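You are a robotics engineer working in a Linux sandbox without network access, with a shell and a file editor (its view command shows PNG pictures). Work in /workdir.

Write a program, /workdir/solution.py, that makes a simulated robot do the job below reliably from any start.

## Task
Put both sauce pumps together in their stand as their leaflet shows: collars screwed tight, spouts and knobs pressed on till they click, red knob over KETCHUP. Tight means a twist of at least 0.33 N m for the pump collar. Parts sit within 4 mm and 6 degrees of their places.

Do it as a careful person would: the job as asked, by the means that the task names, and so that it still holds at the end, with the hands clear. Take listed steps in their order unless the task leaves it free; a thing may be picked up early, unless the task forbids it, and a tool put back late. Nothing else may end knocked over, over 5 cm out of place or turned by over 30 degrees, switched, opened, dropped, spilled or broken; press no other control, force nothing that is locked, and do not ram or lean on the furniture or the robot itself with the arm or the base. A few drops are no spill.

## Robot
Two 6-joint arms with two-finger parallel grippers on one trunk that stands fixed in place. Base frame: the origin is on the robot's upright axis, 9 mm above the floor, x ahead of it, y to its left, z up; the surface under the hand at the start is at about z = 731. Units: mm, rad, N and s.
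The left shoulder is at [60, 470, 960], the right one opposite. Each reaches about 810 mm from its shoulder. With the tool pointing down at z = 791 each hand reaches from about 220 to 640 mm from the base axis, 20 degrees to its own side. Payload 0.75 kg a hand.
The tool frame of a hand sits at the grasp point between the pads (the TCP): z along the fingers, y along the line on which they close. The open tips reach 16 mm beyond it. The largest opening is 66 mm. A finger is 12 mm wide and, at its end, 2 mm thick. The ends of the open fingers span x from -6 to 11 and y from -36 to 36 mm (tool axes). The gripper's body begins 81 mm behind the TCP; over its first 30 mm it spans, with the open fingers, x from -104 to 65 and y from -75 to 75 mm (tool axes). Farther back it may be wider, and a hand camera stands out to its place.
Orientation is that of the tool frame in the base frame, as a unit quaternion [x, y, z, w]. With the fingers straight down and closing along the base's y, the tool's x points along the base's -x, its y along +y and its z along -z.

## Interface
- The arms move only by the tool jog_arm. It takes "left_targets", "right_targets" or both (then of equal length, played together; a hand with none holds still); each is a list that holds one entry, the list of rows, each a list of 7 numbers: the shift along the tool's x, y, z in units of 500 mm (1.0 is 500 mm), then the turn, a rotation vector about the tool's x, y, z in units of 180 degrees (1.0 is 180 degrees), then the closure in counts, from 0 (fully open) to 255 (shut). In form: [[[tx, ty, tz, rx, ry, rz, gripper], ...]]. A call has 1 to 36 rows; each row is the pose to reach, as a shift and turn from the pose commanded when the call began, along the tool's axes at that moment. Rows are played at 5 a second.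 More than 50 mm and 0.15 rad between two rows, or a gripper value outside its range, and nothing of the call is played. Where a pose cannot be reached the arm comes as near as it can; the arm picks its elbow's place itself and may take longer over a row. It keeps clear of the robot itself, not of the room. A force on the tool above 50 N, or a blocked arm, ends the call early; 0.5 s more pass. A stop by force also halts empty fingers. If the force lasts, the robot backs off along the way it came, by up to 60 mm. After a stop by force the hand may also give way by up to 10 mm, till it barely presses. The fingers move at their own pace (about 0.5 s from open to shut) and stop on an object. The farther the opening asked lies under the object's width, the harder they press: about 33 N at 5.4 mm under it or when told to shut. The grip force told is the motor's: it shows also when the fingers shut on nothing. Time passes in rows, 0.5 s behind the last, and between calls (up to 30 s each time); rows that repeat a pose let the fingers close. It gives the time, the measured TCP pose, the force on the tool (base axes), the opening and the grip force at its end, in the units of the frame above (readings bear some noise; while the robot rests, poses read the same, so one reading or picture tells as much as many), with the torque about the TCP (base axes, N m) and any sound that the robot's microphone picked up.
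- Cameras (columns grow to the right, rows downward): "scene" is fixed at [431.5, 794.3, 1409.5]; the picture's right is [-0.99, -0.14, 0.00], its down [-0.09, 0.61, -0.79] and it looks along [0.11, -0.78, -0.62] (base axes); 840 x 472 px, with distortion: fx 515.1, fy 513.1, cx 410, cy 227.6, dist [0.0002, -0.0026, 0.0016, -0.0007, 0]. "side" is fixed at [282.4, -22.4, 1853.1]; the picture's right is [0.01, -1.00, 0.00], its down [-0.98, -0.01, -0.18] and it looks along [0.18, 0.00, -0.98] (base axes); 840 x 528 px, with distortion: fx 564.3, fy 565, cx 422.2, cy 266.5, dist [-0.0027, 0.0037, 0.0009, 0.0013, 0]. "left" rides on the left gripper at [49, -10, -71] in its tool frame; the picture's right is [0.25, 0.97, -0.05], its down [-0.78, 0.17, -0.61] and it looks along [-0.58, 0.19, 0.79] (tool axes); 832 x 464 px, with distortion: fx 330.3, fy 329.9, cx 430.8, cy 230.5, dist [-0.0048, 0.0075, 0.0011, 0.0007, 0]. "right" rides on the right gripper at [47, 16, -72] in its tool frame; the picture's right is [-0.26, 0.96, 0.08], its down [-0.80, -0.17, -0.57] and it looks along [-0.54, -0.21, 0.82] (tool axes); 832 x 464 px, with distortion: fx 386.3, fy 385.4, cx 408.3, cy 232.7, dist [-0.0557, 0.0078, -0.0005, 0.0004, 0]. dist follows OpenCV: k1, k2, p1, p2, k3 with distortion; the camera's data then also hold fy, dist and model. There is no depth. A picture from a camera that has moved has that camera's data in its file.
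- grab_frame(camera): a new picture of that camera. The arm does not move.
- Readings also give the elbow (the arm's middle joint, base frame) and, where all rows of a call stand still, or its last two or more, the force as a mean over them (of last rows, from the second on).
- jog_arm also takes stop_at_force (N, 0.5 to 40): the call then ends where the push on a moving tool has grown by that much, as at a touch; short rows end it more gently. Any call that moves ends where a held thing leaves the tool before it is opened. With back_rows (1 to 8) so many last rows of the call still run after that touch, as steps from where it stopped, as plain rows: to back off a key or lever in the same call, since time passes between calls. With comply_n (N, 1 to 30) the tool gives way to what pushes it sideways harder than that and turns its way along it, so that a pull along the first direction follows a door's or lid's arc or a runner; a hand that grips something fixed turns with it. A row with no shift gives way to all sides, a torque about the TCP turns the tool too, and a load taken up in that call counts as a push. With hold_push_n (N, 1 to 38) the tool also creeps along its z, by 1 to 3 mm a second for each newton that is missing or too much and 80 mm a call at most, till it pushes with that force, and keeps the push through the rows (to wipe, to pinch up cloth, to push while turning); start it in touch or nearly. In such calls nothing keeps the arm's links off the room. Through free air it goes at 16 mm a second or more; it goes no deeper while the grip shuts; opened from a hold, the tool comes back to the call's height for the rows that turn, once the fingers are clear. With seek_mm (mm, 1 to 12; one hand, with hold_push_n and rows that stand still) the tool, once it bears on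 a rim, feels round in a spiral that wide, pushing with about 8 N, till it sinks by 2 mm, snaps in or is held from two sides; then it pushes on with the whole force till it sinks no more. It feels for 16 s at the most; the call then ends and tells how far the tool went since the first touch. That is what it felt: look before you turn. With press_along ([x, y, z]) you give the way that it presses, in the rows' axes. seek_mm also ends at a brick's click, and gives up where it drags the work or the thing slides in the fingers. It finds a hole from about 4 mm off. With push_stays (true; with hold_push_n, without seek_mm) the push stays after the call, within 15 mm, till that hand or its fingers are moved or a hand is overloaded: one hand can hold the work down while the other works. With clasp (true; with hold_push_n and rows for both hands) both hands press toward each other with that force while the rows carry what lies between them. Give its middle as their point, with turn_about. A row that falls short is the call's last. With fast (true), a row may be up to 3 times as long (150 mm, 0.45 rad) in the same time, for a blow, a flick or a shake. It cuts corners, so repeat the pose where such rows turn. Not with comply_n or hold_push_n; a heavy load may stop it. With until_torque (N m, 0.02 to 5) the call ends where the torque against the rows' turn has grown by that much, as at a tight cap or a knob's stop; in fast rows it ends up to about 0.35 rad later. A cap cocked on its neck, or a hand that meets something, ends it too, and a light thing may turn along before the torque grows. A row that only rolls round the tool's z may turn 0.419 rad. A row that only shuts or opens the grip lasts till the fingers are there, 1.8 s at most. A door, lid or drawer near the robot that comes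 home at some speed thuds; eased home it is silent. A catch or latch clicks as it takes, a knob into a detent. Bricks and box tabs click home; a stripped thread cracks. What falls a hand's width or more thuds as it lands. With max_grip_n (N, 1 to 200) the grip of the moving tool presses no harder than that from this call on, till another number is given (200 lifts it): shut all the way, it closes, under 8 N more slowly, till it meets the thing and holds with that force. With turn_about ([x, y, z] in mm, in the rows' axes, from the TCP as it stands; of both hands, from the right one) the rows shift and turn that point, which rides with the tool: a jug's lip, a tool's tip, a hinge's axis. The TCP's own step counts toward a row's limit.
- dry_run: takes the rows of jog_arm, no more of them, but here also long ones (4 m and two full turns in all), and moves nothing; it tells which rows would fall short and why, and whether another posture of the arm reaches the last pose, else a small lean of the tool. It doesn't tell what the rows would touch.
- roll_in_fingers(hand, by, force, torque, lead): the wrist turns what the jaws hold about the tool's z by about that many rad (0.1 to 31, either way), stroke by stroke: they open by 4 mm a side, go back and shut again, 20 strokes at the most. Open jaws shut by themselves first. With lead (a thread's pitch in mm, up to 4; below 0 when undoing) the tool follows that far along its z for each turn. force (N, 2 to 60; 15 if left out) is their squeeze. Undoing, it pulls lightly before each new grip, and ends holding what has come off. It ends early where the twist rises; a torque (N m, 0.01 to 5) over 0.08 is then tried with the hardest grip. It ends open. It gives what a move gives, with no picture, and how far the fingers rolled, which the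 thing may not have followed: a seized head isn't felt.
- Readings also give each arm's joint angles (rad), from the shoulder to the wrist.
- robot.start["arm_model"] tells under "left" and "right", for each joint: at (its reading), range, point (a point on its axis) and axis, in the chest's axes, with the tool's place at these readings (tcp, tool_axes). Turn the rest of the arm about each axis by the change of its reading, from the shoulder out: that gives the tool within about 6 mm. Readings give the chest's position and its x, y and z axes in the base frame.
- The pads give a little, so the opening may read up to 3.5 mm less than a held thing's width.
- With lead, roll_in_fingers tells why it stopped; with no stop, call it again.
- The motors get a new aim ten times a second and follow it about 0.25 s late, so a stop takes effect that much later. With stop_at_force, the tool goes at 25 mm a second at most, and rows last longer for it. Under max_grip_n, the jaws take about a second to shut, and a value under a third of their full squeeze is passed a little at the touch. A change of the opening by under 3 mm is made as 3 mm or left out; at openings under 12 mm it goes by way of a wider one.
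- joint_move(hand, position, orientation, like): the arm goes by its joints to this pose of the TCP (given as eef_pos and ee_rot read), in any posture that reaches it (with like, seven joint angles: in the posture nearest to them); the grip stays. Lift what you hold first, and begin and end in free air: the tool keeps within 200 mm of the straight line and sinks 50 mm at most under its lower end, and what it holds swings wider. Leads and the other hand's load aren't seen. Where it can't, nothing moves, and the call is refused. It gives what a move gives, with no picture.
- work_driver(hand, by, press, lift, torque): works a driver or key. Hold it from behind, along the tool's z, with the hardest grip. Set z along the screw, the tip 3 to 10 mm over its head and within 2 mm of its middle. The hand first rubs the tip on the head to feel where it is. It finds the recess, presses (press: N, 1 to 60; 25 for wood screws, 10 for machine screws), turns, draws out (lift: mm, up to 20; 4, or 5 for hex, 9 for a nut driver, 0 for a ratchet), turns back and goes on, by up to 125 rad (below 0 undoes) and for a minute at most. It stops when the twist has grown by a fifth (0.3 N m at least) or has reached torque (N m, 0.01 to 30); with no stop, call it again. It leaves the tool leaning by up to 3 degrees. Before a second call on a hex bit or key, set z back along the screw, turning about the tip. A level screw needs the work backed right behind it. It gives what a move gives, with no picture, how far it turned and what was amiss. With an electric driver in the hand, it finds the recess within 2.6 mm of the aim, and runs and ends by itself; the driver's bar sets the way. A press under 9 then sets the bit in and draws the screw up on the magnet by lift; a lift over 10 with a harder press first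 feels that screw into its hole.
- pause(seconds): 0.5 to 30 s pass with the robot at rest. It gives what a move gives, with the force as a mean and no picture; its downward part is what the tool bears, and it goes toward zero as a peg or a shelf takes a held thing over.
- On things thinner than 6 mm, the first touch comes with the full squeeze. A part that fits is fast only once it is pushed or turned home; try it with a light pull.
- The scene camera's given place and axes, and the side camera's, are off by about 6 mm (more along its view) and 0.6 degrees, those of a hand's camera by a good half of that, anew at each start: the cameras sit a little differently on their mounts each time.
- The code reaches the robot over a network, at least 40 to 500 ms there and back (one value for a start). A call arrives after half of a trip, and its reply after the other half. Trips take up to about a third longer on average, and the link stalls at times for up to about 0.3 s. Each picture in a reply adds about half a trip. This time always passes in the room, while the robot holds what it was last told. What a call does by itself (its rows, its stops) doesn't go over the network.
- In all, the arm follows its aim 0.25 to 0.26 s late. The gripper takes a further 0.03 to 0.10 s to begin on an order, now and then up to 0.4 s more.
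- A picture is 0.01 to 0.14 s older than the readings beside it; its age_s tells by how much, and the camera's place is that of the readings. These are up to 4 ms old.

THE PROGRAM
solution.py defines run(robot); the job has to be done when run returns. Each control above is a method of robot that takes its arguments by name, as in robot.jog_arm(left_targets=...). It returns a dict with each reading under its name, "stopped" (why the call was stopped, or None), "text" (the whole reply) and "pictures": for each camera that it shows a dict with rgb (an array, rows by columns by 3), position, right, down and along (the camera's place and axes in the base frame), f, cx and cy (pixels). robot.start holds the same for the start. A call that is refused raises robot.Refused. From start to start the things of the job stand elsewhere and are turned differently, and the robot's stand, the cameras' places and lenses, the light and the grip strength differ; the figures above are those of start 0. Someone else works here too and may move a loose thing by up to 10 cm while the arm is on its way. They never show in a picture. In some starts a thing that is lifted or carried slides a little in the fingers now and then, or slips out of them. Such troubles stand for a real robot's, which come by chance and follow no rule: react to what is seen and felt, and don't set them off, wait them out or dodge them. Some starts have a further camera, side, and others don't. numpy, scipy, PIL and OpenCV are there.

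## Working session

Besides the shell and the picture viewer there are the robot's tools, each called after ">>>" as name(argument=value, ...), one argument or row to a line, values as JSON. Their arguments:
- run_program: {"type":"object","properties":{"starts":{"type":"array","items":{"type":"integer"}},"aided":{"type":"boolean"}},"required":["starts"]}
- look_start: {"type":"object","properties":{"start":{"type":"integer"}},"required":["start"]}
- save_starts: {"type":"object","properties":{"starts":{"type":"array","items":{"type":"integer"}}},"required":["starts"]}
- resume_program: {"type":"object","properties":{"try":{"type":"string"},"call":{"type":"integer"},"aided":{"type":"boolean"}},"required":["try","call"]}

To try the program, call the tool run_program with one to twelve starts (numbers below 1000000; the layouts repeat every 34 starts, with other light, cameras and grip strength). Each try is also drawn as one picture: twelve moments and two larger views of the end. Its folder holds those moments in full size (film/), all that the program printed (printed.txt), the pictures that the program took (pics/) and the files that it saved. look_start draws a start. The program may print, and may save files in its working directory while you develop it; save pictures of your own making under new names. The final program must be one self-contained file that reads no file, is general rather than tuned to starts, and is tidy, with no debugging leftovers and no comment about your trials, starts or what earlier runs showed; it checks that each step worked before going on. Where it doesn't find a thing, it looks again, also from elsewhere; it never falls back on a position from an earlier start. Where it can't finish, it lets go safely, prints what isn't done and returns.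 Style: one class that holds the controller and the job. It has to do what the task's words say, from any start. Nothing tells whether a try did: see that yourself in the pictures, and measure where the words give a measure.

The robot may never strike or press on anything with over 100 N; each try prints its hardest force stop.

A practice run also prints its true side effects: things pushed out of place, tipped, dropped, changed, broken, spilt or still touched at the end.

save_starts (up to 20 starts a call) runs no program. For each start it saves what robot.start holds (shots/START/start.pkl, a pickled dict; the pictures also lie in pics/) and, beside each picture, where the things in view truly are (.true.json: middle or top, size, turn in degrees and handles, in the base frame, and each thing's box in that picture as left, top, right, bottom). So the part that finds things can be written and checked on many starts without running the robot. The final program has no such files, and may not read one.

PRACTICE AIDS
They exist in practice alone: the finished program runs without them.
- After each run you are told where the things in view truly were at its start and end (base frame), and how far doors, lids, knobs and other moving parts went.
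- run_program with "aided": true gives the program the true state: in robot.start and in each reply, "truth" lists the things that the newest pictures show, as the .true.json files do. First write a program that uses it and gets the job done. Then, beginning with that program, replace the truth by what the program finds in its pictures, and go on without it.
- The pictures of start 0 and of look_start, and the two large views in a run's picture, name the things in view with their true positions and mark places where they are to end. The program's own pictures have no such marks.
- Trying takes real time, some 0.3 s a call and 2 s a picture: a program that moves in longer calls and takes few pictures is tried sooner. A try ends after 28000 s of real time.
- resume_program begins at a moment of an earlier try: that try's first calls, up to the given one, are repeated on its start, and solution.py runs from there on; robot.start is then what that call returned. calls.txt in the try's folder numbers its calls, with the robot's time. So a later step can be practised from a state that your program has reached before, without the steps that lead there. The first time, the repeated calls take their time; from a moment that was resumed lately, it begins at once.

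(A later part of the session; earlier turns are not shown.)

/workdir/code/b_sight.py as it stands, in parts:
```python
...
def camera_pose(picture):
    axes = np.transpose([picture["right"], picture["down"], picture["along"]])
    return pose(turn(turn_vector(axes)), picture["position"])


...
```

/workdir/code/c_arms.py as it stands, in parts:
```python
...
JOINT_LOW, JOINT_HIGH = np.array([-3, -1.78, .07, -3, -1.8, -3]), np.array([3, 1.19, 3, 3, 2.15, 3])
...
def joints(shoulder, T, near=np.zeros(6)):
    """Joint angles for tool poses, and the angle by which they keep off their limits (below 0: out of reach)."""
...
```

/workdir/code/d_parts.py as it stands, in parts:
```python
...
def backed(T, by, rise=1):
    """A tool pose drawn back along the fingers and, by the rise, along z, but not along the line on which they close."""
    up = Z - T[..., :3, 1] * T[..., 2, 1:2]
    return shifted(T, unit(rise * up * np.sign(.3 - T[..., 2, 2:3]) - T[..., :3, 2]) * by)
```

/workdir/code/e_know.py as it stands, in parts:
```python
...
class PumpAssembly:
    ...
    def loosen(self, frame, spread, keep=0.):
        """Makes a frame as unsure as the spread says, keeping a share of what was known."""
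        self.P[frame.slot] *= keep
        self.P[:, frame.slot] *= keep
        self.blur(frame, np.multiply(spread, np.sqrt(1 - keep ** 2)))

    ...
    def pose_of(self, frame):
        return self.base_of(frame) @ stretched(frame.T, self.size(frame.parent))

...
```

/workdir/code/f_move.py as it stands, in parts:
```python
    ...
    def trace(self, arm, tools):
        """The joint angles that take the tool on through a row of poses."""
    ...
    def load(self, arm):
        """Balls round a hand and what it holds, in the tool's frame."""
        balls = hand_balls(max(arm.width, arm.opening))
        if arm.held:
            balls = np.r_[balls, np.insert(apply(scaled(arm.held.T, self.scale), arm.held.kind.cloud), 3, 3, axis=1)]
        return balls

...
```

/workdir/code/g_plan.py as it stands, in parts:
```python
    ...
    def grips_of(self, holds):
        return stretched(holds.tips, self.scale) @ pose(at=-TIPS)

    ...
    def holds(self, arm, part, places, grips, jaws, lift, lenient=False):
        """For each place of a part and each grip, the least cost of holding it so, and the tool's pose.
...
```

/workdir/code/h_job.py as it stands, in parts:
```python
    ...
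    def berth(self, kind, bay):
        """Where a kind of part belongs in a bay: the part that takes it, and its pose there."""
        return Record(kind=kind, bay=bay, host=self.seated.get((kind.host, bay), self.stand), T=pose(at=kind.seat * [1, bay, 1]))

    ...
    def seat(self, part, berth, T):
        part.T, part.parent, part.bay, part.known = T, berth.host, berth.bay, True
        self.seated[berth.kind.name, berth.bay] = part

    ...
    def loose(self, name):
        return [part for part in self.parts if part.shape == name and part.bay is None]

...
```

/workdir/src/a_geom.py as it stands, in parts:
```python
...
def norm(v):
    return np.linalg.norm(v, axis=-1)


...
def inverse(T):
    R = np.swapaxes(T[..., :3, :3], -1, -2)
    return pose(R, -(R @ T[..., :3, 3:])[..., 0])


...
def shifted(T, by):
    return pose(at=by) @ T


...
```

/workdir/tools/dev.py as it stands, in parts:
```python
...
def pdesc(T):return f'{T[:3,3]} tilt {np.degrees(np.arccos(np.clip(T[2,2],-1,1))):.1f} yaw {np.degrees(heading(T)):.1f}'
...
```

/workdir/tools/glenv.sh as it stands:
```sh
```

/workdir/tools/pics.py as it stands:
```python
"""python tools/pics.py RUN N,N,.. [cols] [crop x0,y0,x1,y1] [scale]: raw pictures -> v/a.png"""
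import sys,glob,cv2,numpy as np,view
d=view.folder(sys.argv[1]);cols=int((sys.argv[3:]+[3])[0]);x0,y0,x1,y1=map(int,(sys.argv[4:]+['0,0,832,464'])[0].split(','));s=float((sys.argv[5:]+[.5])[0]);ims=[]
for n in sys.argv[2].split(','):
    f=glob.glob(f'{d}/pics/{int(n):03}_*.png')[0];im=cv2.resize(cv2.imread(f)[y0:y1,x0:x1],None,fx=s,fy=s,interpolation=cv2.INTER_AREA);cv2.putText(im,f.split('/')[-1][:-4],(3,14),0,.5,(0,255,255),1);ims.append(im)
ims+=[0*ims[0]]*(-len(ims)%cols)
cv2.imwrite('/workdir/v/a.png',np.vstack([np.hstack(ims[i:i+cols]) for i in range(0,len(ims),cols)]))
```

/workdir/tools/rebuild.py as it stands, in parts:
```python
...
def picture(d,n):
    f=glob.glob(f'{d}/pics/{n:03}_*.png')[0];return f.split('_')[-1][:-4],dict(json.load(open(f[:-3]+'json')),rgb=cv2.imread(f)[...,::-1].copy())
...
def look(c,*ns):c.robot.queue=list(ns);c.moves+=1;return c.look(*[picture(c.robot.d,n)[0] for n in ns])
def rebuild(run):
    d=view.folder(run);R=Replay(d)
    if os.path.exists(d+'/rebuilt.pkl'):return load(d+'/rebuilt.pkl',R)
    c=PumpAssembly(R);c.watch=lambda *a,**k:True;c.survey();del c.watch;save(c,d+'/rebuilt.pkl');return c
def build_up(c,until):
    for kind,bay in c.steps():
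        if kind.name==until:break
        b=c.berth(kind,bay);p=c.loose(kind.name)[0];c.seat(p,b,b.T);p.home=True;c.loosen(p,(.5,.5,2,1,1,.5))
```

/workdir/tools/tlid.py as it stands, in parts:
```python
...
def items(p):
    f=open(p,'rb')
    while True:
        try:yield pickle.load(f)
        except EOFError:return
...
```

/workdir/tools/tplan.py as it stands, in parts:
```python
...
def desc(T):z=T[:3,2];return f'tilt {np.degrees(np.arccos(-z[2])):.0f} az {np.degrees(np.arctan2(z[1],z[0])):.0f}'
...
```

View /workdir/v/a.png

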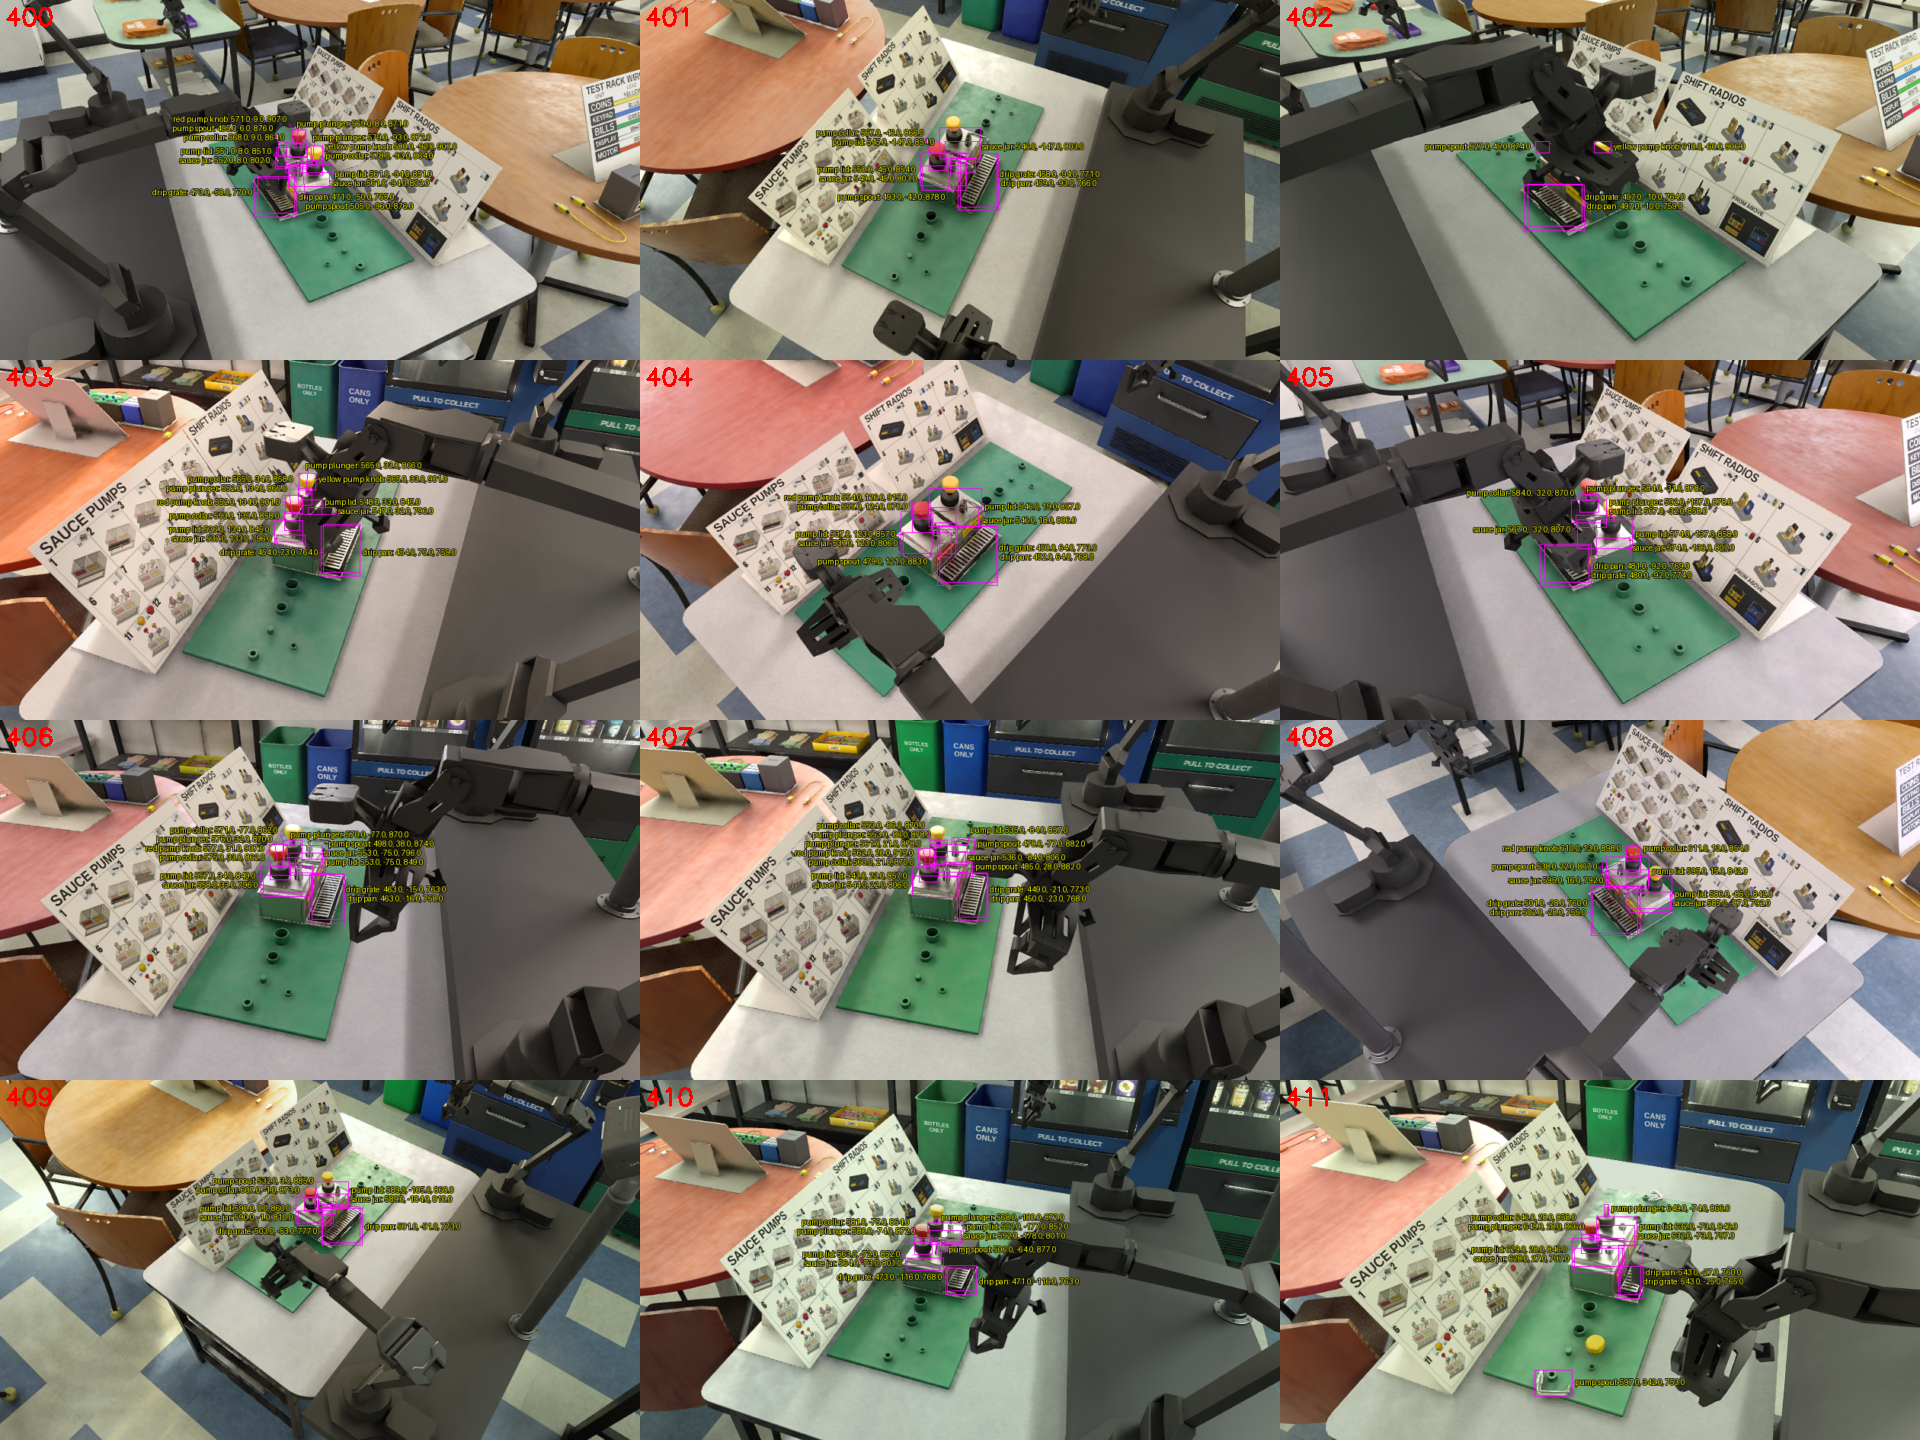

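View /workdir/runs/044_start411/film.png

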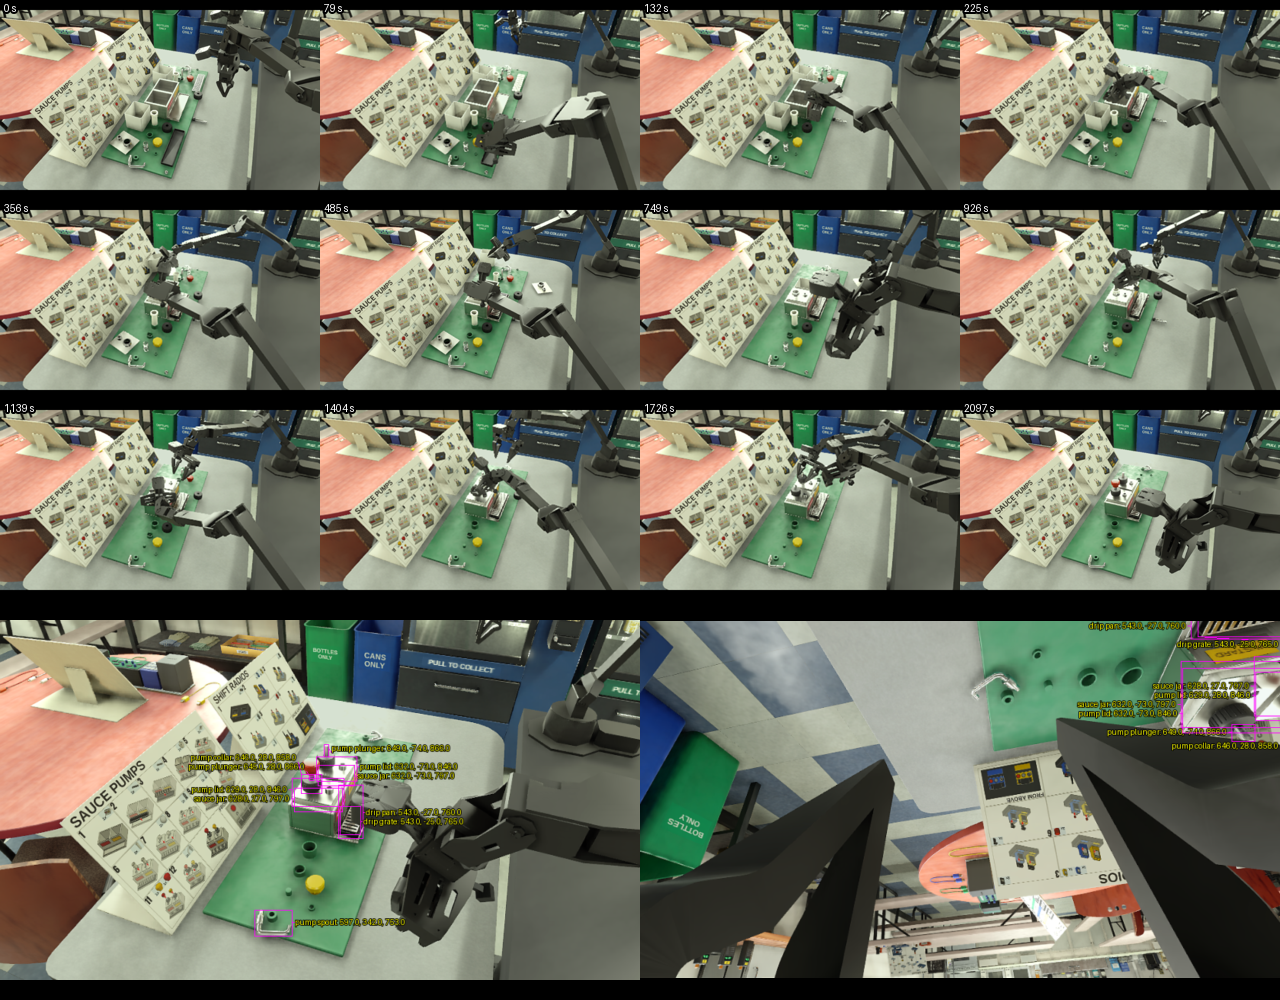

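```bash
cd /workdir && . tools/env.sh && ls runs/044_start411/pics | grep png | sort -n | tail -45 | tr '\n' ' '; sed -n '895,935p' runs/044_start411/calls.txt | cut -c1-330; cat code/g_plan.py
```

```text
893_left.png 895_right.png 896_left.png 899_right.png 900_left.png 903_right.png 904_left.png 909_right.png 910_left.png 912_right.png 918_right.png 923_right.png 929_right.png 934_right.png 939_right.png 944_right.png 949_right.png 954_right.png 959_right.png 964_right.png 970_right.png 975_right.png 980_right.png 991_right.png 996_right.png 1001_right.png 1012_right.png 1023_right.png 1027_right.png 1029_right.png 1034_right.png 1038_right.png 1041_right.png 1044_right.png 1049_right.png 1052_left.png 1060_left.png 1066_left.png 1074_left.png 1082_left.png 1088_left.png 1094_left.png 1102_left.png 1107_left.png 1114_left.png 895 1789.2 s grab_frame
896 1793.6 s jog_arm
897 1794.9 s jog_arm
898 1796.5 s jog_arm
899 1800.0 s jog_arm
900 1800.3 s grab_frame
901 1804.8 s jog_arm
902 1806.1 s jog_arm
903 1808.1 s jog_arm
904 1811.5 s jog_arm
905 1811.9 s grab_frame
906 1816.4 s jog_arm
907 1817.6 s jog_arm
908 1819.7 s jog_arm
909 1823.6 s jog_arm
910 1824.0 s grab_frame
911 1828.7 s jog_arm
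912 1830.0 s jog_arm
913 1832.0 s jog_arm
914 1835.2 s jog_arm
915 1835.6 s grab_frame
916 1840.1 s jog_arm
917 1841.3 s jog_arm
918 1843.3 s jog_arm
919 1846.7 s jog_arm
920 1847.0 s grab_frame
921 1850.6 s jog_arm
922 1851.9 s jog_arm
923 1853.3 s jog_arm
924 1854.8 s jog_arm
925 1856.3 s jog_arm
926 1857.7 s jog_arm
927 1860.5 s jog_arm
928 1861.8 s jog_arm
929 1863.9 s jog_arm
930 1867.3 s jog_arm
931 1867.7 s grab_frame
932 1871.9 s jog_arm
933 1873.1 s jog_arm
934 1875.1 s jog_arm
935 1878.3 s jog_arm
    # --------------------------------------------------------------------------------------------- planning

    def grips_of(self, holds):
        return stretched(holds.tips, self.scale) @ pose(at=-TIPS)

    def crowding(self, tools, jaws, obstacles, lenient=False, shutting=True):
        """The cost of being near to things, at tool poses, on the way there and when the jaws shut."""
        cost = np.zeros(len(tools))
        for back, shut in [(0, 0), (14, 0), (34, 0)] + ([(0, 1)] if shutting else [(20, 0), (27, 0)]):
            for opening in np.unique(jaws[:, shut]):
                i = np.flatnonzero((jaws[:, shut] == opening) & np.isfinite(cost))
                room = self.room(backed(tools[i], back), hand_balls(opening * self.scale), obstacles, 12) + 2 * shut
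                nearness = 8 * np.exp(-room.clip(-2, 12) / 2.5) - .06
                cost[i] = np.maximum(cost[i], np.where(room < .5 - 2 * lenient, np.inf, nearness).sum(0))
        return cost

    def strain(self, arm, tools, lift, lenient=False):
        """The cost of tool poses to an arm that must also lift them and draw them back."""
        cost, i = np.full(len(tools), np.inf), np.flatnonzero(tools[:, 2, 2] < .1)
        i = i[norm(tools[i, :3, 3] - HAND * tools[i, :3, 2] - arm.shoulder) < norm(UPPER_ARM) + FOREARM]
        q, margin = joints(arm.shoulder, tools[i])
        moved, margins = joints(arm.shoulder, np.array([shifted(tools[i], lift * Z), backed(tools[i], 45)]), q)
        margin, bend = np.minimum(margin, margins.min(0)), (np.r_[q[None], moved][..., 4] * np.sign(q[:, 4])).min(0)
        cost[i] = np.where(margin < -.03 * lenient, np.inf, 1.5 * np.exp(-margin.clip(-1) / .06) + 6 * np.exp(-bend.clip(0) / .14)
                           + .15 * (q[:, 3] ** 2 + q[:, 5] ** 2) + 2 * (1 + tools[i, 2, 2]) ** 2)
        return cost

    def holds(self, arm, part, places, grips, jaws, lift, lenient=False):
        """For each place of a part and each grip, the least cost of holding it so, and the tool's pose.

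        It costs more to come as the hand did when it missed the part.
        """
        tools = places[:, None, None] @ stretched(part.kind.likes, self.scale) @ grips[:, None]
        shape, tools = tools.shape[:3], tools.reshape(-1, 4, 4)
        cost = self.strain(arm, tools, lift, lenient)
        i = np.flatnonzero(np.isfinite(cost))
        cost[i] += self.crowding(tools[i], jaws[np.unravel_index(i, shape)[1]], self.obstacles(part), lenient)
        for missed in part.missed:
            cost[i] += 4 * np.exp(-(((tools[i] - missed) * [1, 1, 1, .03]) ** 2).sum((1, 2)))
        best = cost.reshape(shape).argmin(2) + np.arange(0, len(cost), shape[2]).reshape(shape[:2])
        return cost[best], tools[best]

    def spots(self, part, tipped=False):
        """Poses in which a part can be laid down: in the open, a spout also in a holder, at a pinch just as it is held.

        A tipped part is stood on its edge so that it settles right side up.
        """
        kind, mat, obstacles, arm = part.kind, self.pose_of(self.mat), self.obstacles(part), part.parent.arm
        rests = kind.rests[:2 if kind.turns == ROUND or kind.name == "spout" else 1]
        if tipped:
            rests = resting(kind.shape, TIPPED)
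        if arm and arm.tries > 3:
            R, balls = (inverse(mat) @ self.pose_of(part))[:3, :3], self.load(arm)
            lowest = (apply(pose(R) @ inverse(part.T), balls[:, :3])[:, 2] - balls[:, 3]).min()
            rests = [pose(R, -(R @ kind.shape.middle) * [1, 1, 0] - lowest / self.scale * Z)]

        def room(poses, balls, *ignored):
            things = [thing for thing in obstacles if thing[0] not in ("ground", *ignored)]
            return self.room(mat @ stretched(poses, self.scale), np.insert(balls, 3, 0, axis=1), things, rim + 70).min(0)

        points = np.array(list(itertools.product(range(-290, 100, 15), range(-400, 401, 20), [0.])))
        points[:, 2], rim = self.ground(points), min(kind.shape.radius, 65) + 12
        points = points[np.ptp(self.ground(points[:, None] + rim * np.array([X, Y, -X, -Y, 0 * Z])), axis=1) == 0]
        openness = room(pose(at=points), np.outer([10, 60], Z))
        points = points[np.unique([(norm(apply(mat, points)[:, :2] - wish) - 5 * openness).argmin()
                                   for wish in ((340, 0), (380, 260), (380, -260))])]
        poses = (pose(at=points)[:, None] @ turned_round(kind, rests)).reshape(-1, 4, 4)
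        poses = poses[(np.ptp(self.ground(apply(poses, kind.cloud)), axis=1) == 0) & (room(poses, kind.cloud) > 15)]
        if kind.name == "spout":
            upright = np.array([pose(about(Z, azimuth * DEG), (x, y, 0)) for x, y, *_ in HOLDERS[3::5]
                                for azimuth in range(0, 360, 30)])
            poses = np.r_[poses, upright[room(upright, kind.cloud, "mat") > (10 if part is self.wanted else 70)]]
        return mat @ stretched(poses, self.scale)

    def plan(self, part, goals, patience):
        """The cost, arm and grip for taking a part to one of some poses, and the spot where it is laid down first, if any.

        After a miss, the fingers may graze what lies round the part.
        """
        kind, grips, jaws = part.kind, self.grips_of(part.kind.holds), part.kind.holds.jaws
        own = kind.holds.costs + part.shunned + self.crowding(grips, jaws, [(kind.name, np.eye(4), self.scale)], shutting=False) / 2

        def costs(places, lift, wanted, lenient=0):
            found = np.full((len(places), 2, len(grips)), np.inf)
            for number, arm in enumerate(self.arms):
                i = np.flatnonzero(np.isfinite(np.broadcast_to(wanted, (2, len(grips)))[number]))
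                if len(i) and len(places):
                    found[:, number, i] = self.holds(arm, part, places, grips[i], jaws[i], lift, lenient)[0]
            return found

        start = costs(self.pose_of(part)[None], 35, own, np.interp(part.misses, [1, 3], [0, 1]))[0] + own
        end = costs(goals, kind.mouth - kind.drop + 14, own).min(0, initial=np.inf)
        totals, spots = (start + end)[None], []
        if not totals.min() < start.min() + (end + own).min() + patience and np.isfinite(start.min() + end.min()):
            spots = self.spots(part)
            for wanted in (np.minimum(start, end), own):
                between, onward = costs(spots, 30, wanted), end
                for _ in range(3):
                    via = between + (between + own + onward).min((1, 2), keepdims=True) + patience
                    onward = np.minimum(end, via.min(0, initial=np.inf))
                totals = start + np.r_[end[None], via]
                if totals.min() < 30 + patience:
                    break
        spot, number, grip = np.unravel_index(totals.argmin(), totals.shape)
        return Record(cost=totals.min(), arm=self.arms[number], grip=grip, spot=spots[spot - 1] if spot else None)
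```

```bash
cd /workdir && . tools/env.sh && grep -n grab_frame runs/044_start411/calls.txt | tail -46 | awk '{printf "%s ",$1}' | sed -E 's/[0-9]+://g'; python tools/pics.py 044_411 903,904,909,910,912,918,923,929,939,964,970,980,1001,1027,1029,1038,1041,1044,1049,1052,1060,1082,1107,1114 4 0,0,832,464 .5
```

```text
834 835 837 838 841 842 845 846 851 852 854 860 865 870 875 880 885 890 895 900 905 910 915 920 931 936 941 952 962 966 968 973 977 980 983 988 991 999 1005 1012 1020 1026 1032 1040 1045 1052 
```

View /workdir/v/a.png

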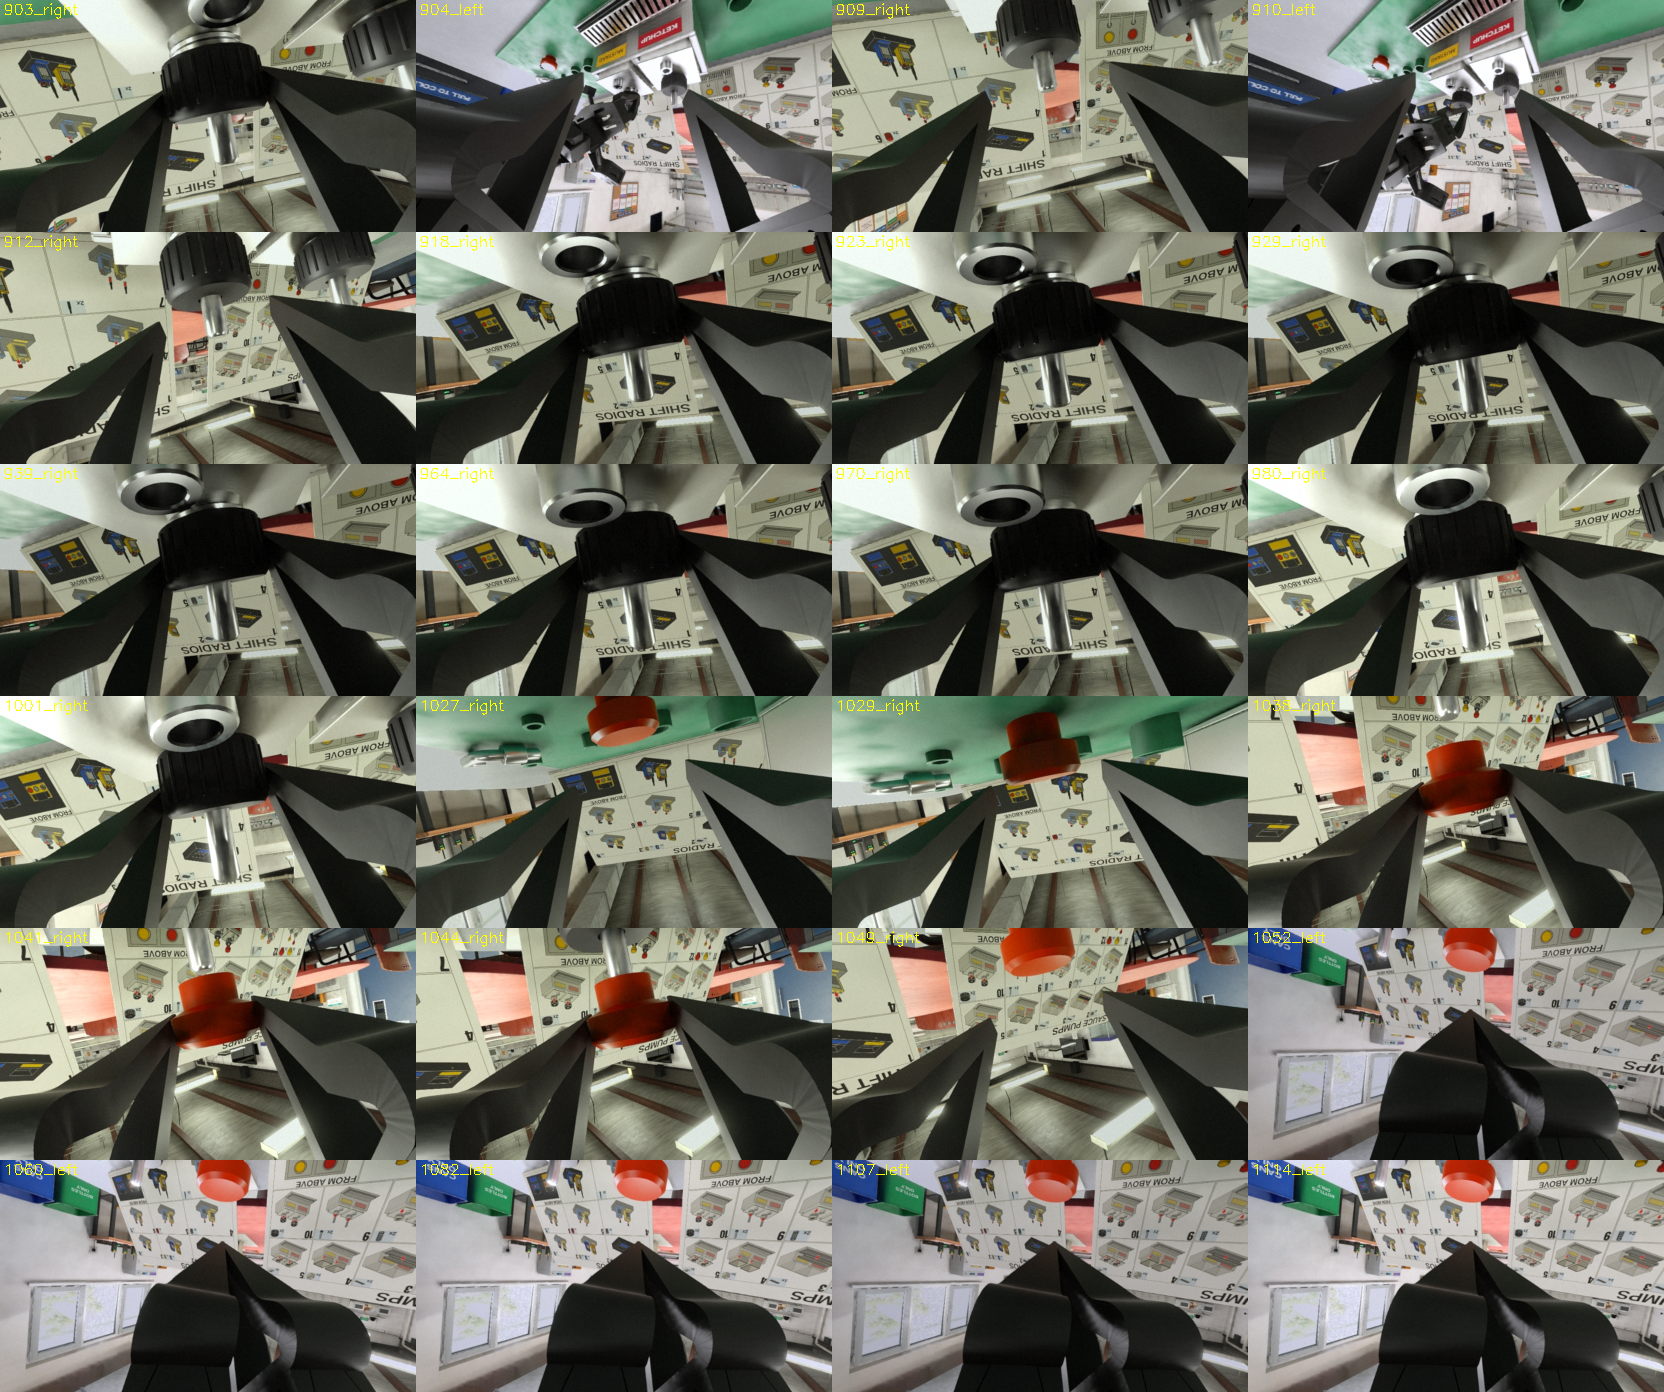

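>>> save_starts(
  starts=[411,402],
)

```text
shots/411: start.pkl, pics/000_scene.true.json, pics/000_right.true.json, pics/000_left.true.json, pics/000_side.true.json
shots/402: start.pkl, pics/000_scene.true.json, pics/000_right.true.json, pics/000_left.true.json, pics/000_side.true.json
```

```bash
cd /workdir && . tools/env.sh && sed -n '985,1015p' runs/044_start411/calls.txt | tr '\n' ';' && cat code/c_arms.py && cat > /tmp/a.py <<'E'
from rebuild import *
c=rebuild('044_411');d=c.robot.d
build_up(c,'knob')
for n in (1049,1052,1060,1066,1074,1082,1114):
    name,p=picture(d,n);arm=[a for a in c.arms if a.hand==name][0]
    T=camera_pose(p)@inverse(arm.mount);q,m=joints(arm.shoulder,T)
    print(n,name,desc(T),np.round(q,2).tolist(),round(float(m),2))
print(c.scale,np.degrees(c.offsets[1:]),pdesc(c.mat.T))
print(JOINT_LOW.tolist(),JOINT_HIGH.tolist())
E
time python /tmp/a.py
```

```text
985 1969.9 s jog_arm;986 1971.3 s jog_arm;987 1973.3 s jog_arm;988 1973.6 s grab_frame;989 1978.7 s jog_arm;990 1982.0 s jog_arm;991 1982.3 s grab_frame;992 1984.6 s jog_arm;993 1986.1 s jog_arm;994 1987.5 s jog_arm;995 1989.0 s jog_arm;996 1990.5 s jog_arm;997 1992.5 s jog_arm;998 1995.0 s jog_arm;999 1995.4 s grab_frame;1000 1997.7 s jog_arm;1001 1999.2 s jog_arm;1002 2000.6 s jog_arm;1003 2002.6 s jog_arm;1004 2005.1 s jog_arm;1005 2005.5 s grab_frame;1006 2007.9 s jog_arm;1007 2009.3 s jog_arm;1008 2010.7 s jog_arm;1009 2012.0 s jog_arm;1010 2014.0 s jog_arm;1011 2016.6 s jog_arm;1012 2017.0 s grab_frame;1013 2019.5 s jog_arm;1014 2021.0 s jog_arm;1015 2022.5 s jog_arm;# ------------------------------------------------------------------------------------------------- the arms

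HANDS = ("left", "right")
SIDE = {"left": 1, "right": -1}
UPPER_ARM, FOREARM, HAND = np.array([60., 0, 300]), 300, 199.7
WIDE_OPEN, FULL_SQUEEZE = 66, 200
JOINT_LOW, JOINT_HIGH = np.array([-3, -1.78, .07, -3, -1.8, -3]), np.array([3, 1.19, 3, 3, 2.15, 3])
TIPS = np.array([3.2, 0, 16.7])
BENT = np.array([0, 0, 0, 0, 9, 0])
LEAST_MOVE = np.array([.035, .035, .05, .12, .08, .2]) * DEG
STIFFNESS = np.array([65, 240, 235, 58, 78, 30]) * 1000.
MIRROR = np.diag([1., -1, 1, 1])
DOWN = np.diag([-1., 1, -1])


def links(shoulder, q):
    """Poses of the upper arm, the forearm, the rolled forearm and the tool at joint angles q (..., 6)."""
    upper = pose(about(Z, q[..., 0]) @ about(Y, q[..., 1]), shoulder)
    fore = upper @ pose(about(Y, q[..., 2] - np.pi / 2), UPPER_ARM)
    rolled = fore @ pose(about(X, q[..., 3]), FOREARM * X)
    tool = rolled @ pose(about(Y, q[..., 4]) @ about(X, q[..., 5])) @ pose(about(Y, np.pi / 2), HAND * X)
    return upper, fore, rolled, tool


def joints(shoulder, T, near=np.zeros(6)):
    """Joint angles for tool poses, and the angle by which they keep off their limits (below 0: out of reach)."""
    wrist = T[..., :3, 3] - HAND * T[..., :3, 2] - shoulder
    upper, lean = norm(UPPER_ARM), np.arctan2(UPPER_ARM[0], UPPER_ARM[2])
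    stretch = (norm(wrist) ** 2 - upper ** 2 - FOREARM ** 2) / (2 * upper * FOREARM)
    bend = np.arccos(np.clip(stretch, -1, .99))
    swing = np.arctan2(wrist[..., 1], wrist[..., 0])
    pitch = (np.arctan2(norm(wrist[..., :2]), wrist[..., 2]) - lean
             - np.arctan2(FOREARM * np.sin(bend), upper + FOREARM * np.cos(bend)))
    M = about(Y, np.pi / 2 - pitch - bend - lean) @ about(Z, -swing) @ T[..., :3, :3] @ about(Y, -np.pi / 2)
    one, other = (np.stack([swing, pitch, bend + lean, np.arctan2(sign * M[..., 1, 0], -sign * M[..., 2, 0]),
                            sign * np.arccos(np.clip(M[..., 0, 0], -1, 1)),
                            np.arctan2(sign * M[..., 0, 1], sign * M[..., 0, 2])], -1) for sign in (1, -1))
    q = np.where((norm(one - near) < norm(other - near))[..., None], one, other)
    return q, np.minimum(np.minimum(q - JOINT_LOW, JOINT_HIGH - q).min(-1), 3 * (.975 - stretch))


def joint_twists(shoulder, q):
    """Each joint's axis and the speed that it gives to the point at the origin, as columns."""
    upper, fore, rolled, tool = links(shoulder, q)
    axes = np.array([Z, upper[:3, 1], upper[:3, 1], fore[:3, 0], rolled[:3, 1], tool[:3, 2]])
    return np.r_[axes.T, np.cross([shoulder, shoulder, fore[:3, 3]] + [rolled[:3, 3]] * 3, axes).T]


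def sag_and_play(q):
    """How far the joints hang beyond their aim by their weight, and how far friction holds them back."""
    upper, fore, rolled, tool = links(np.zeros(3), q)
    hand = .08 * tool[..., :3, 2]
    forearm = hand + .452 * fore[..., :3, 0]
    whole = forearm + .00261 * fore[..., :3, 3]
    load = np.stack([9.81 * (np.cross(Z, lever) * axis).sum(-1) for lever, axis in (
        (whole, Z), (whole, upper[..., :3, 1]), (forearm, upper[..., :3, 1]), (hand, fore[..., :3, 0]),
        (hand, rolled[..., :3, 1]), (hand, Z))], -1)
    return ((load * [0, .123, .11, 1.2, .5, 0] + [0, .1, 0, 0, 0, 0]) * DEG,
            (np.abs(load) * [0, .06, 0, 0, 0, 0] + [.24, .15, .37, .12, .1, .12]) * DEG)


def joint_line(stops, step=.025):
    """Joint angles every few steps on straight lines through some stops."""
    stops = np.array(stops)
    way = np.r_[0, np.cumsum(norm(np.diff(stops, axis=0) * [1, 1, .7, .35, .35, .25]) + 1e-9)]
    marks = np.linspace(0, way[-1], int(way[-1] / step) + 2)
    return np.transpose([np.interp(marks, way, angles) for angles in stops.T])


def eased(rows):
    """The shares of a way that a few more than so many rows cover, starting and ending slowly."""
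    steps = np.arange(int(rows + 1.7)) + .5
    steps = np.minimum(steps, steps[::-1]).clip(None, 1.7)
    return np.cumsum(steps) / steps.sum()


def tool_axes(azimuth, tilt, bank=0):
    """The tool leaning from straight down toward an azimuth, with the camera on its near side."""
    return about(Z, azimuth) @ about(X, bank) @ about(Y, -np.asarray(tilt, float)) @ DOWN


def balls_in(x0, x1, y0, y1, z0, z1, radius):
    """Balls (x, y, z, radius) that fill a box, with a little to spare."""
    rows = [np.linspace(a + radius, b - radius, max(round((b - a) / radius / 1.5), 1))
            for a, b in ((x0, x1), (y0, y1), (z0, z1))]
    return [(*centre, radius * 1.15 + 3) for centre in itertools.product(*rows)]


def finger_balls():
    found, levels = [], [-64, -50, -39.5, 16.7]
    for z in (16.7, 14, 11, 7.5, 3.5, -1, -6, -12, -19, -27, -36, -46, -56, -66):
        spare = max(10 - z, 0) / 25
        x0, x1 = np.interp(z, levels, [-24, -27, -21.9, -1.8]), np.interp(z, levels, [26, 28, 19, 8.3])
        faces = np.interp(z, levels, [8.9, 7, 5.65, .16]), np.interp(z, levels, [24.6, 24.6, 24.6, 1.15])
        found += [(x, y, z + .109 * y, spare) for x in np.linspace(x0, x1, 3) for y in faces[z > 12:]]
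    return np.array(found)


FINGER_BALLS = finger_balls()
PALM_BALLS = np.array(balls_in(-27, 27, -75, 75, -108, -80, 14) + balls_in(-104, -24, -23, 23, -145, -100, 20)
                      + balls_in(-30, 30, -32, 32, -230, -108, 27) + balls_in(27, 65, -24, 24, -111, -72, 10))


def hand_balls(opening):
    finger = FINGER_BALLS + [0, opening / 2, 0, 0]
    return np.r_[finger, finger @ MIRROR, PALM_BALLS]


1049 right [630.7   3.3 954.5] t61 a42 [0.68, 0.89, 0.85, 0.13, 0.33, -0.09] 0.3
1052 left [615.2  41.9 976.4] t55 a-34 [-0.68, 0.72, 1.03, 0.16, 0.44, -0.24] 0.47
1060 left [614.8  41.2 977.9] t55 a-34 [-0.68, 0.72, 1.03, 0.15, 0.43, -0.24] 0.47
1066 left [614.1  43.1 978.6] t55 a-34 [-0.68, 0.71, 1.05, 0.18, 0.43, -0.26] 0.48
1074 left [613.5  41.1 977. ] t55 a-34 [-0.68, 0.72, 1.04, 0.19, 0.43, -0.28] 0.47
1082 left [613.7  39.7 979. ] t55 a-34 [-0.68, 0.72, 1.03, 0.18, 0.44, -0.27] 0.47
1114 left [613.8  41.9 977.5] t55 a-33 [-0.68, 0.72, 1.04, 0.22, 0.44, -0.31] 0.47
0.9356786938249698 [ 0.8  0.1 -0.2 -1.   1.9  3.2  1.2  0.2  0.3 -2.3 -0.9 -0.7] [628.7 -19.9 744.2] tilt 0.0 yaw 2.4
[-3.0, -1.78, 0.07, -3.0, -1.8, -3.0] [3.0, 1.19, 3.0, 3.0, 2.15, 3.0]
real	0m44.451s
user	0m44.334s
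sys	0m0.295s
```

```bash
cd /workdir && . tools/env.sh && cat > /tmp/a.py <<'E'
from rebuild import *
c=rebuild('044_411');d=c.robot.d
build_up(c,'knob')
b=c.berth(KINDS['knob'],1);p=c.loose('knob')[0];c.seat(p,b,shifted(b.T,3*Z));c.loosen(p,(2,2,3,1,1,3))
c.loosen(c.stand,(0,0,2,3,3,0))
for ns in ([909,910],[1049],[1052],[1060],[1066],[1074],[1082],[1114]):
    look(c,*ns);arm=c.arms[0]
    if ns[0]>1050:
        pu=p.kind.pushes;cost,tools=c.holds(arm,p,c.pose_of(p)[None],c.grips_of(pu),pu.jaws,35)
        here=c.pose_of(arm.tool);k=np.argmin([norm(gap(here,t)[:3]) for t in tools[0]])
        print(ns,p.fit,pdesc(c.pose_of(p)),'tool',desc(here),'planned',desc(backed(tools[0,k],45)),'err',gap(backed(tools[0,k],45),here)/([DEG]*3+[1]*3),cost)
E
time python /tmp/a.py; python - <<'E'
import glob,re,numpy as np
for d in sorted(glob.glob('/workdir/runs/04[02]_*')):
    e={'left':[],'right':[]};n=[]
    for l in open(d+'/trace.txt'):
        w=l.split()
        if len(w)>3 and w[2]=='travel':
            v=np.array(re.findall(r'err \[([^\]]*)\]',l)[0].split(),float);e[w[3]].append((int(w[0]),np.linalg.norm(v)))
    print(d[-12:],*[f"{h} med {np.median([x for _,x in v]):.1f} >3.5: "+','.join(f'{a}:{x:.0f}' for a,x in v if x>3.5)[:70] for h,v in e.items()])
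E
```

```text
[1052] 1.0 [644.3  31.3 888. ] tilt 0.3 yaw -0.0 tool [618.4  51.5 971.4] t53 a-33 planned [624.8  50.3 974.5] t50 a-45 err [-2.4 -1.6 12.2 -6.4  1.2 -3.2] [[inf inf inf inf 0.4 1. ]]
[1060] 1.0 [644.3  31.3 888. ] tilt 0.4 yaw 0.1 tool [618.   50.8 972.8] t53 a-34 planned [624.6  50.  974.5] t50 a-45 err [-3.  -1.7 12.  -6.6  0.8 -1.7] [[inf inf inf inf 0.4 1. ]]
[1066] 1.0 [644.3  31.3 888.1] tilt 0.4 yaw 0.8 tool [617.4  52.9 973.6] t53 a-33 planned [624.4  49.8 974.7] t50 a-44 err [-2.8 -2.  11.8 -7.   3.1 -1.1] [[inf inf inf inf 0.4 1. ]]
[1074] 1.0 [644.3  31.2 888.2] tilt 0.5 yaw 0.4 tool [616.9  51.  972. ] t53 a-33 planned [624.5  49.7 974.7] t50 a-44 err [-2.8 -1.8 12.3 -7.6  1.3 -2.7] [[inf inf inf inf 0.4 1. ]]
[1082] 1.0 [644.3  31.2 888.1] tilt 0.6 yaw 0.3 tool [617.1  49.6 974. ] t53 a-33 planned [624.4  49.8 974.7] t50 a-44 err [-2.9 -1.5 12.4 -7.3 -0.2 -0.7] [[inf inf inf inf 0.4 1. ]]
[1114] 1.0 [644.3  31.2 888.3] tilt 0.6 yaw 0.4 tool [617.3  52.  972.7] t53 a-32 planned [624.5  49.7 974.9] t50 a-44 err [-2.7 -1.8 13.1 -7.1  2.3 -2.2] [[inf inf inf inf 0.4 1. ]]
040_start259 left med 2.4 >3.5: 31:339,183:4,259:4,787:8,857:4,947:5,968:4,974:4 right med 2.1 >3.5: 21:6,52:4,182:4,621:5,873:4,889:5
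040_start266 left med 1.7 >3.5: 137:5,151:5,403:5,562:4,996:4 right med 1.7 >3.5: 108:4,191:4,206:5,995:8,1070:5,1083:4,1139:5
040_start282 left med 2.0 >3.5: 31:6,90:4,132:4,181:4,190:4,206:5,389:6,845:4 right med 2.2 >3.5: 17:4,31:331,42:7,99:4,154:4,164:4,264:4,447:4,833:4,893:4,919:4,973:4
040_start285 left med 1.5 >3.5: 187:4,707:5 right med 1.7 >3.5: 36:4,217:5,228:4
040_start286 left med 1.1 >3.5: 276:4 right med 1.1 >3.5: 184:5,456:4
040_start289 left med 1.6 >3.5: 82:5 right med 1.6 >3.5: 160:5,474:6,802:4,893:5,901:4
040_start294 left med 1.9 >3.5: 152:5 right med 1.3 >3.5: 171:7,192:5
040_start295 left med 1.2 >3.5: 60:7,96:4,147:4,388:4 right med 1.6 >3.5: 764:4
040_start296 left med 1.1 >3.5: 133:6,142:4 right med 1.4 >3.5: 32:317,51:5,165:6,174:7
040_start298 left med 1.2 >3.5: 59:467,333:4 right med 1.4 >3.5: 832:6
040_start302 left med 1.5 >3.5:  right med 1.3 >3.5: 57:4,82:5
040_start331 left med 2.1 >3.5: 91:4,189:8,602:5,713:5,854:4 right med 2.1 >3.5: 150:6,160:7,188:4,419:4,758:4
042_start294 left med 1.7 >3.5: 144:4,1005:4 right med 1.6 >3.5: 50:4,163:5,210:5,882:4
042_start340 left med 1.4 >3.5: 32:4 right med 1.1 >3.5: 789:5,874:4
042_start343 left med 1.4 >3.5: 178:8,481:4,935:4 right med 1.2 >3.5: 204:4,230:8,369:125
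042_start344 left med 1.6 >3.5: 105:4,150:7 right med 1.5 >3.5: 191:5,309:5
042_start347 left med 1.6 >3.5: 296:4,396:4,531:5 right med 1.6 >3.5: 56:4,107:10,219:4,880:4
042_start349 left med 1.6 >3.5: 62:7,268:4 right med 1.6 >3.5: 103:4,177:4,192:5,291:4,793:8
042_start351 left med 1.9 >3.5: 102:6,190:4,823:4 right med 1.9 >3.5: 15:4,191:4,237:4,245:6,769:4,822:4,945:4
042_start352 left med 1.3 >3.5: 334:5,848:4,885:6 right med 1.6 >3.5: 86:5,114:4,140:6,203:5,303:8
042_start358 left med 1.9 >3.5: 32:6,584:4,806:4 right med 1.9 >3.5: 115:6,181:5,311:6,326:4,696:4,858:4
042_start360 left med 1.7 >3.5: 81:7,108:5,253:5,279:4,323:84,793:5 right med 1.5 >3.5: 148:4,199:5,693:5,862:4
042_start372 left med 1.7 >3.5: 336:4,346:197,521:4,757:4 right med 1.9 >3.5: 80:4,156:4,198:4,230:4,655:4,873:4,888:4
042_start373 left med 1.2 >3.5: 126:5,254:4,359:4,731:7 right med 1.2 >3.5: 58:5
real	0m5.508s
user	0m5.486s
sys	0m0.150s
```

```bash
cd /workdir && . tools/env.sh && python - <<'E'
import glob,pickle,re,collections
cnt=collections.Counter();ex={}
for d in sorted(glob.glob('/workdir/runs/04[02]_*')):
    f=open(d+'/calls.pkl','rb')
    while True:
        try:n,name,k,r=pickle.load(f)
        except EOFError:break
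        if name=='grab_frame':continue
        for l in r['text'].split('\n'):
            if re.match(r'(left|right)_|time|chest|truth',l):continue
            key=name+' '+re.sub(r'-?[\d.]+','#',l)[:170];cnt[key]+=1;ex.setdefault(key,[]).append((d[-12:],n,l[:330]))
for k,v in cnt.most_common(40):print(v,ex[k][0] if v<400 else k,[e[0][-3:]+':'+str(e[1]) for e in ex[k][1:8]] if v<400 else '')
E
```

```text
8135 jog_arm right joints allow a turn about the tool's z of: [#, #] 
6671 jog_arm left joints allow a turn about the tool's z of: [#, #] 
92 ('040_start259', 799, 'heard: snap') ['259:843', '259:928', '259:982', '266:981', '266:1021', '266:1077', '266:1182']
27 ('040_start259', 279, 'heard: thud') ['259:311', '266:316', '282:331', '285:309', '286:298', '289:299', '295:288']
4 ('040_start282', 81, 'stopped in row 6 (right hand): the held thing left the tool; the commanded pose is now the measured one') ['298:105', '360:58', '373:161']
1 ('042_start340', 780, 'stopped in row 6 (left hand): the held thing left the tool; the commanded pose is now the measured one') []
```

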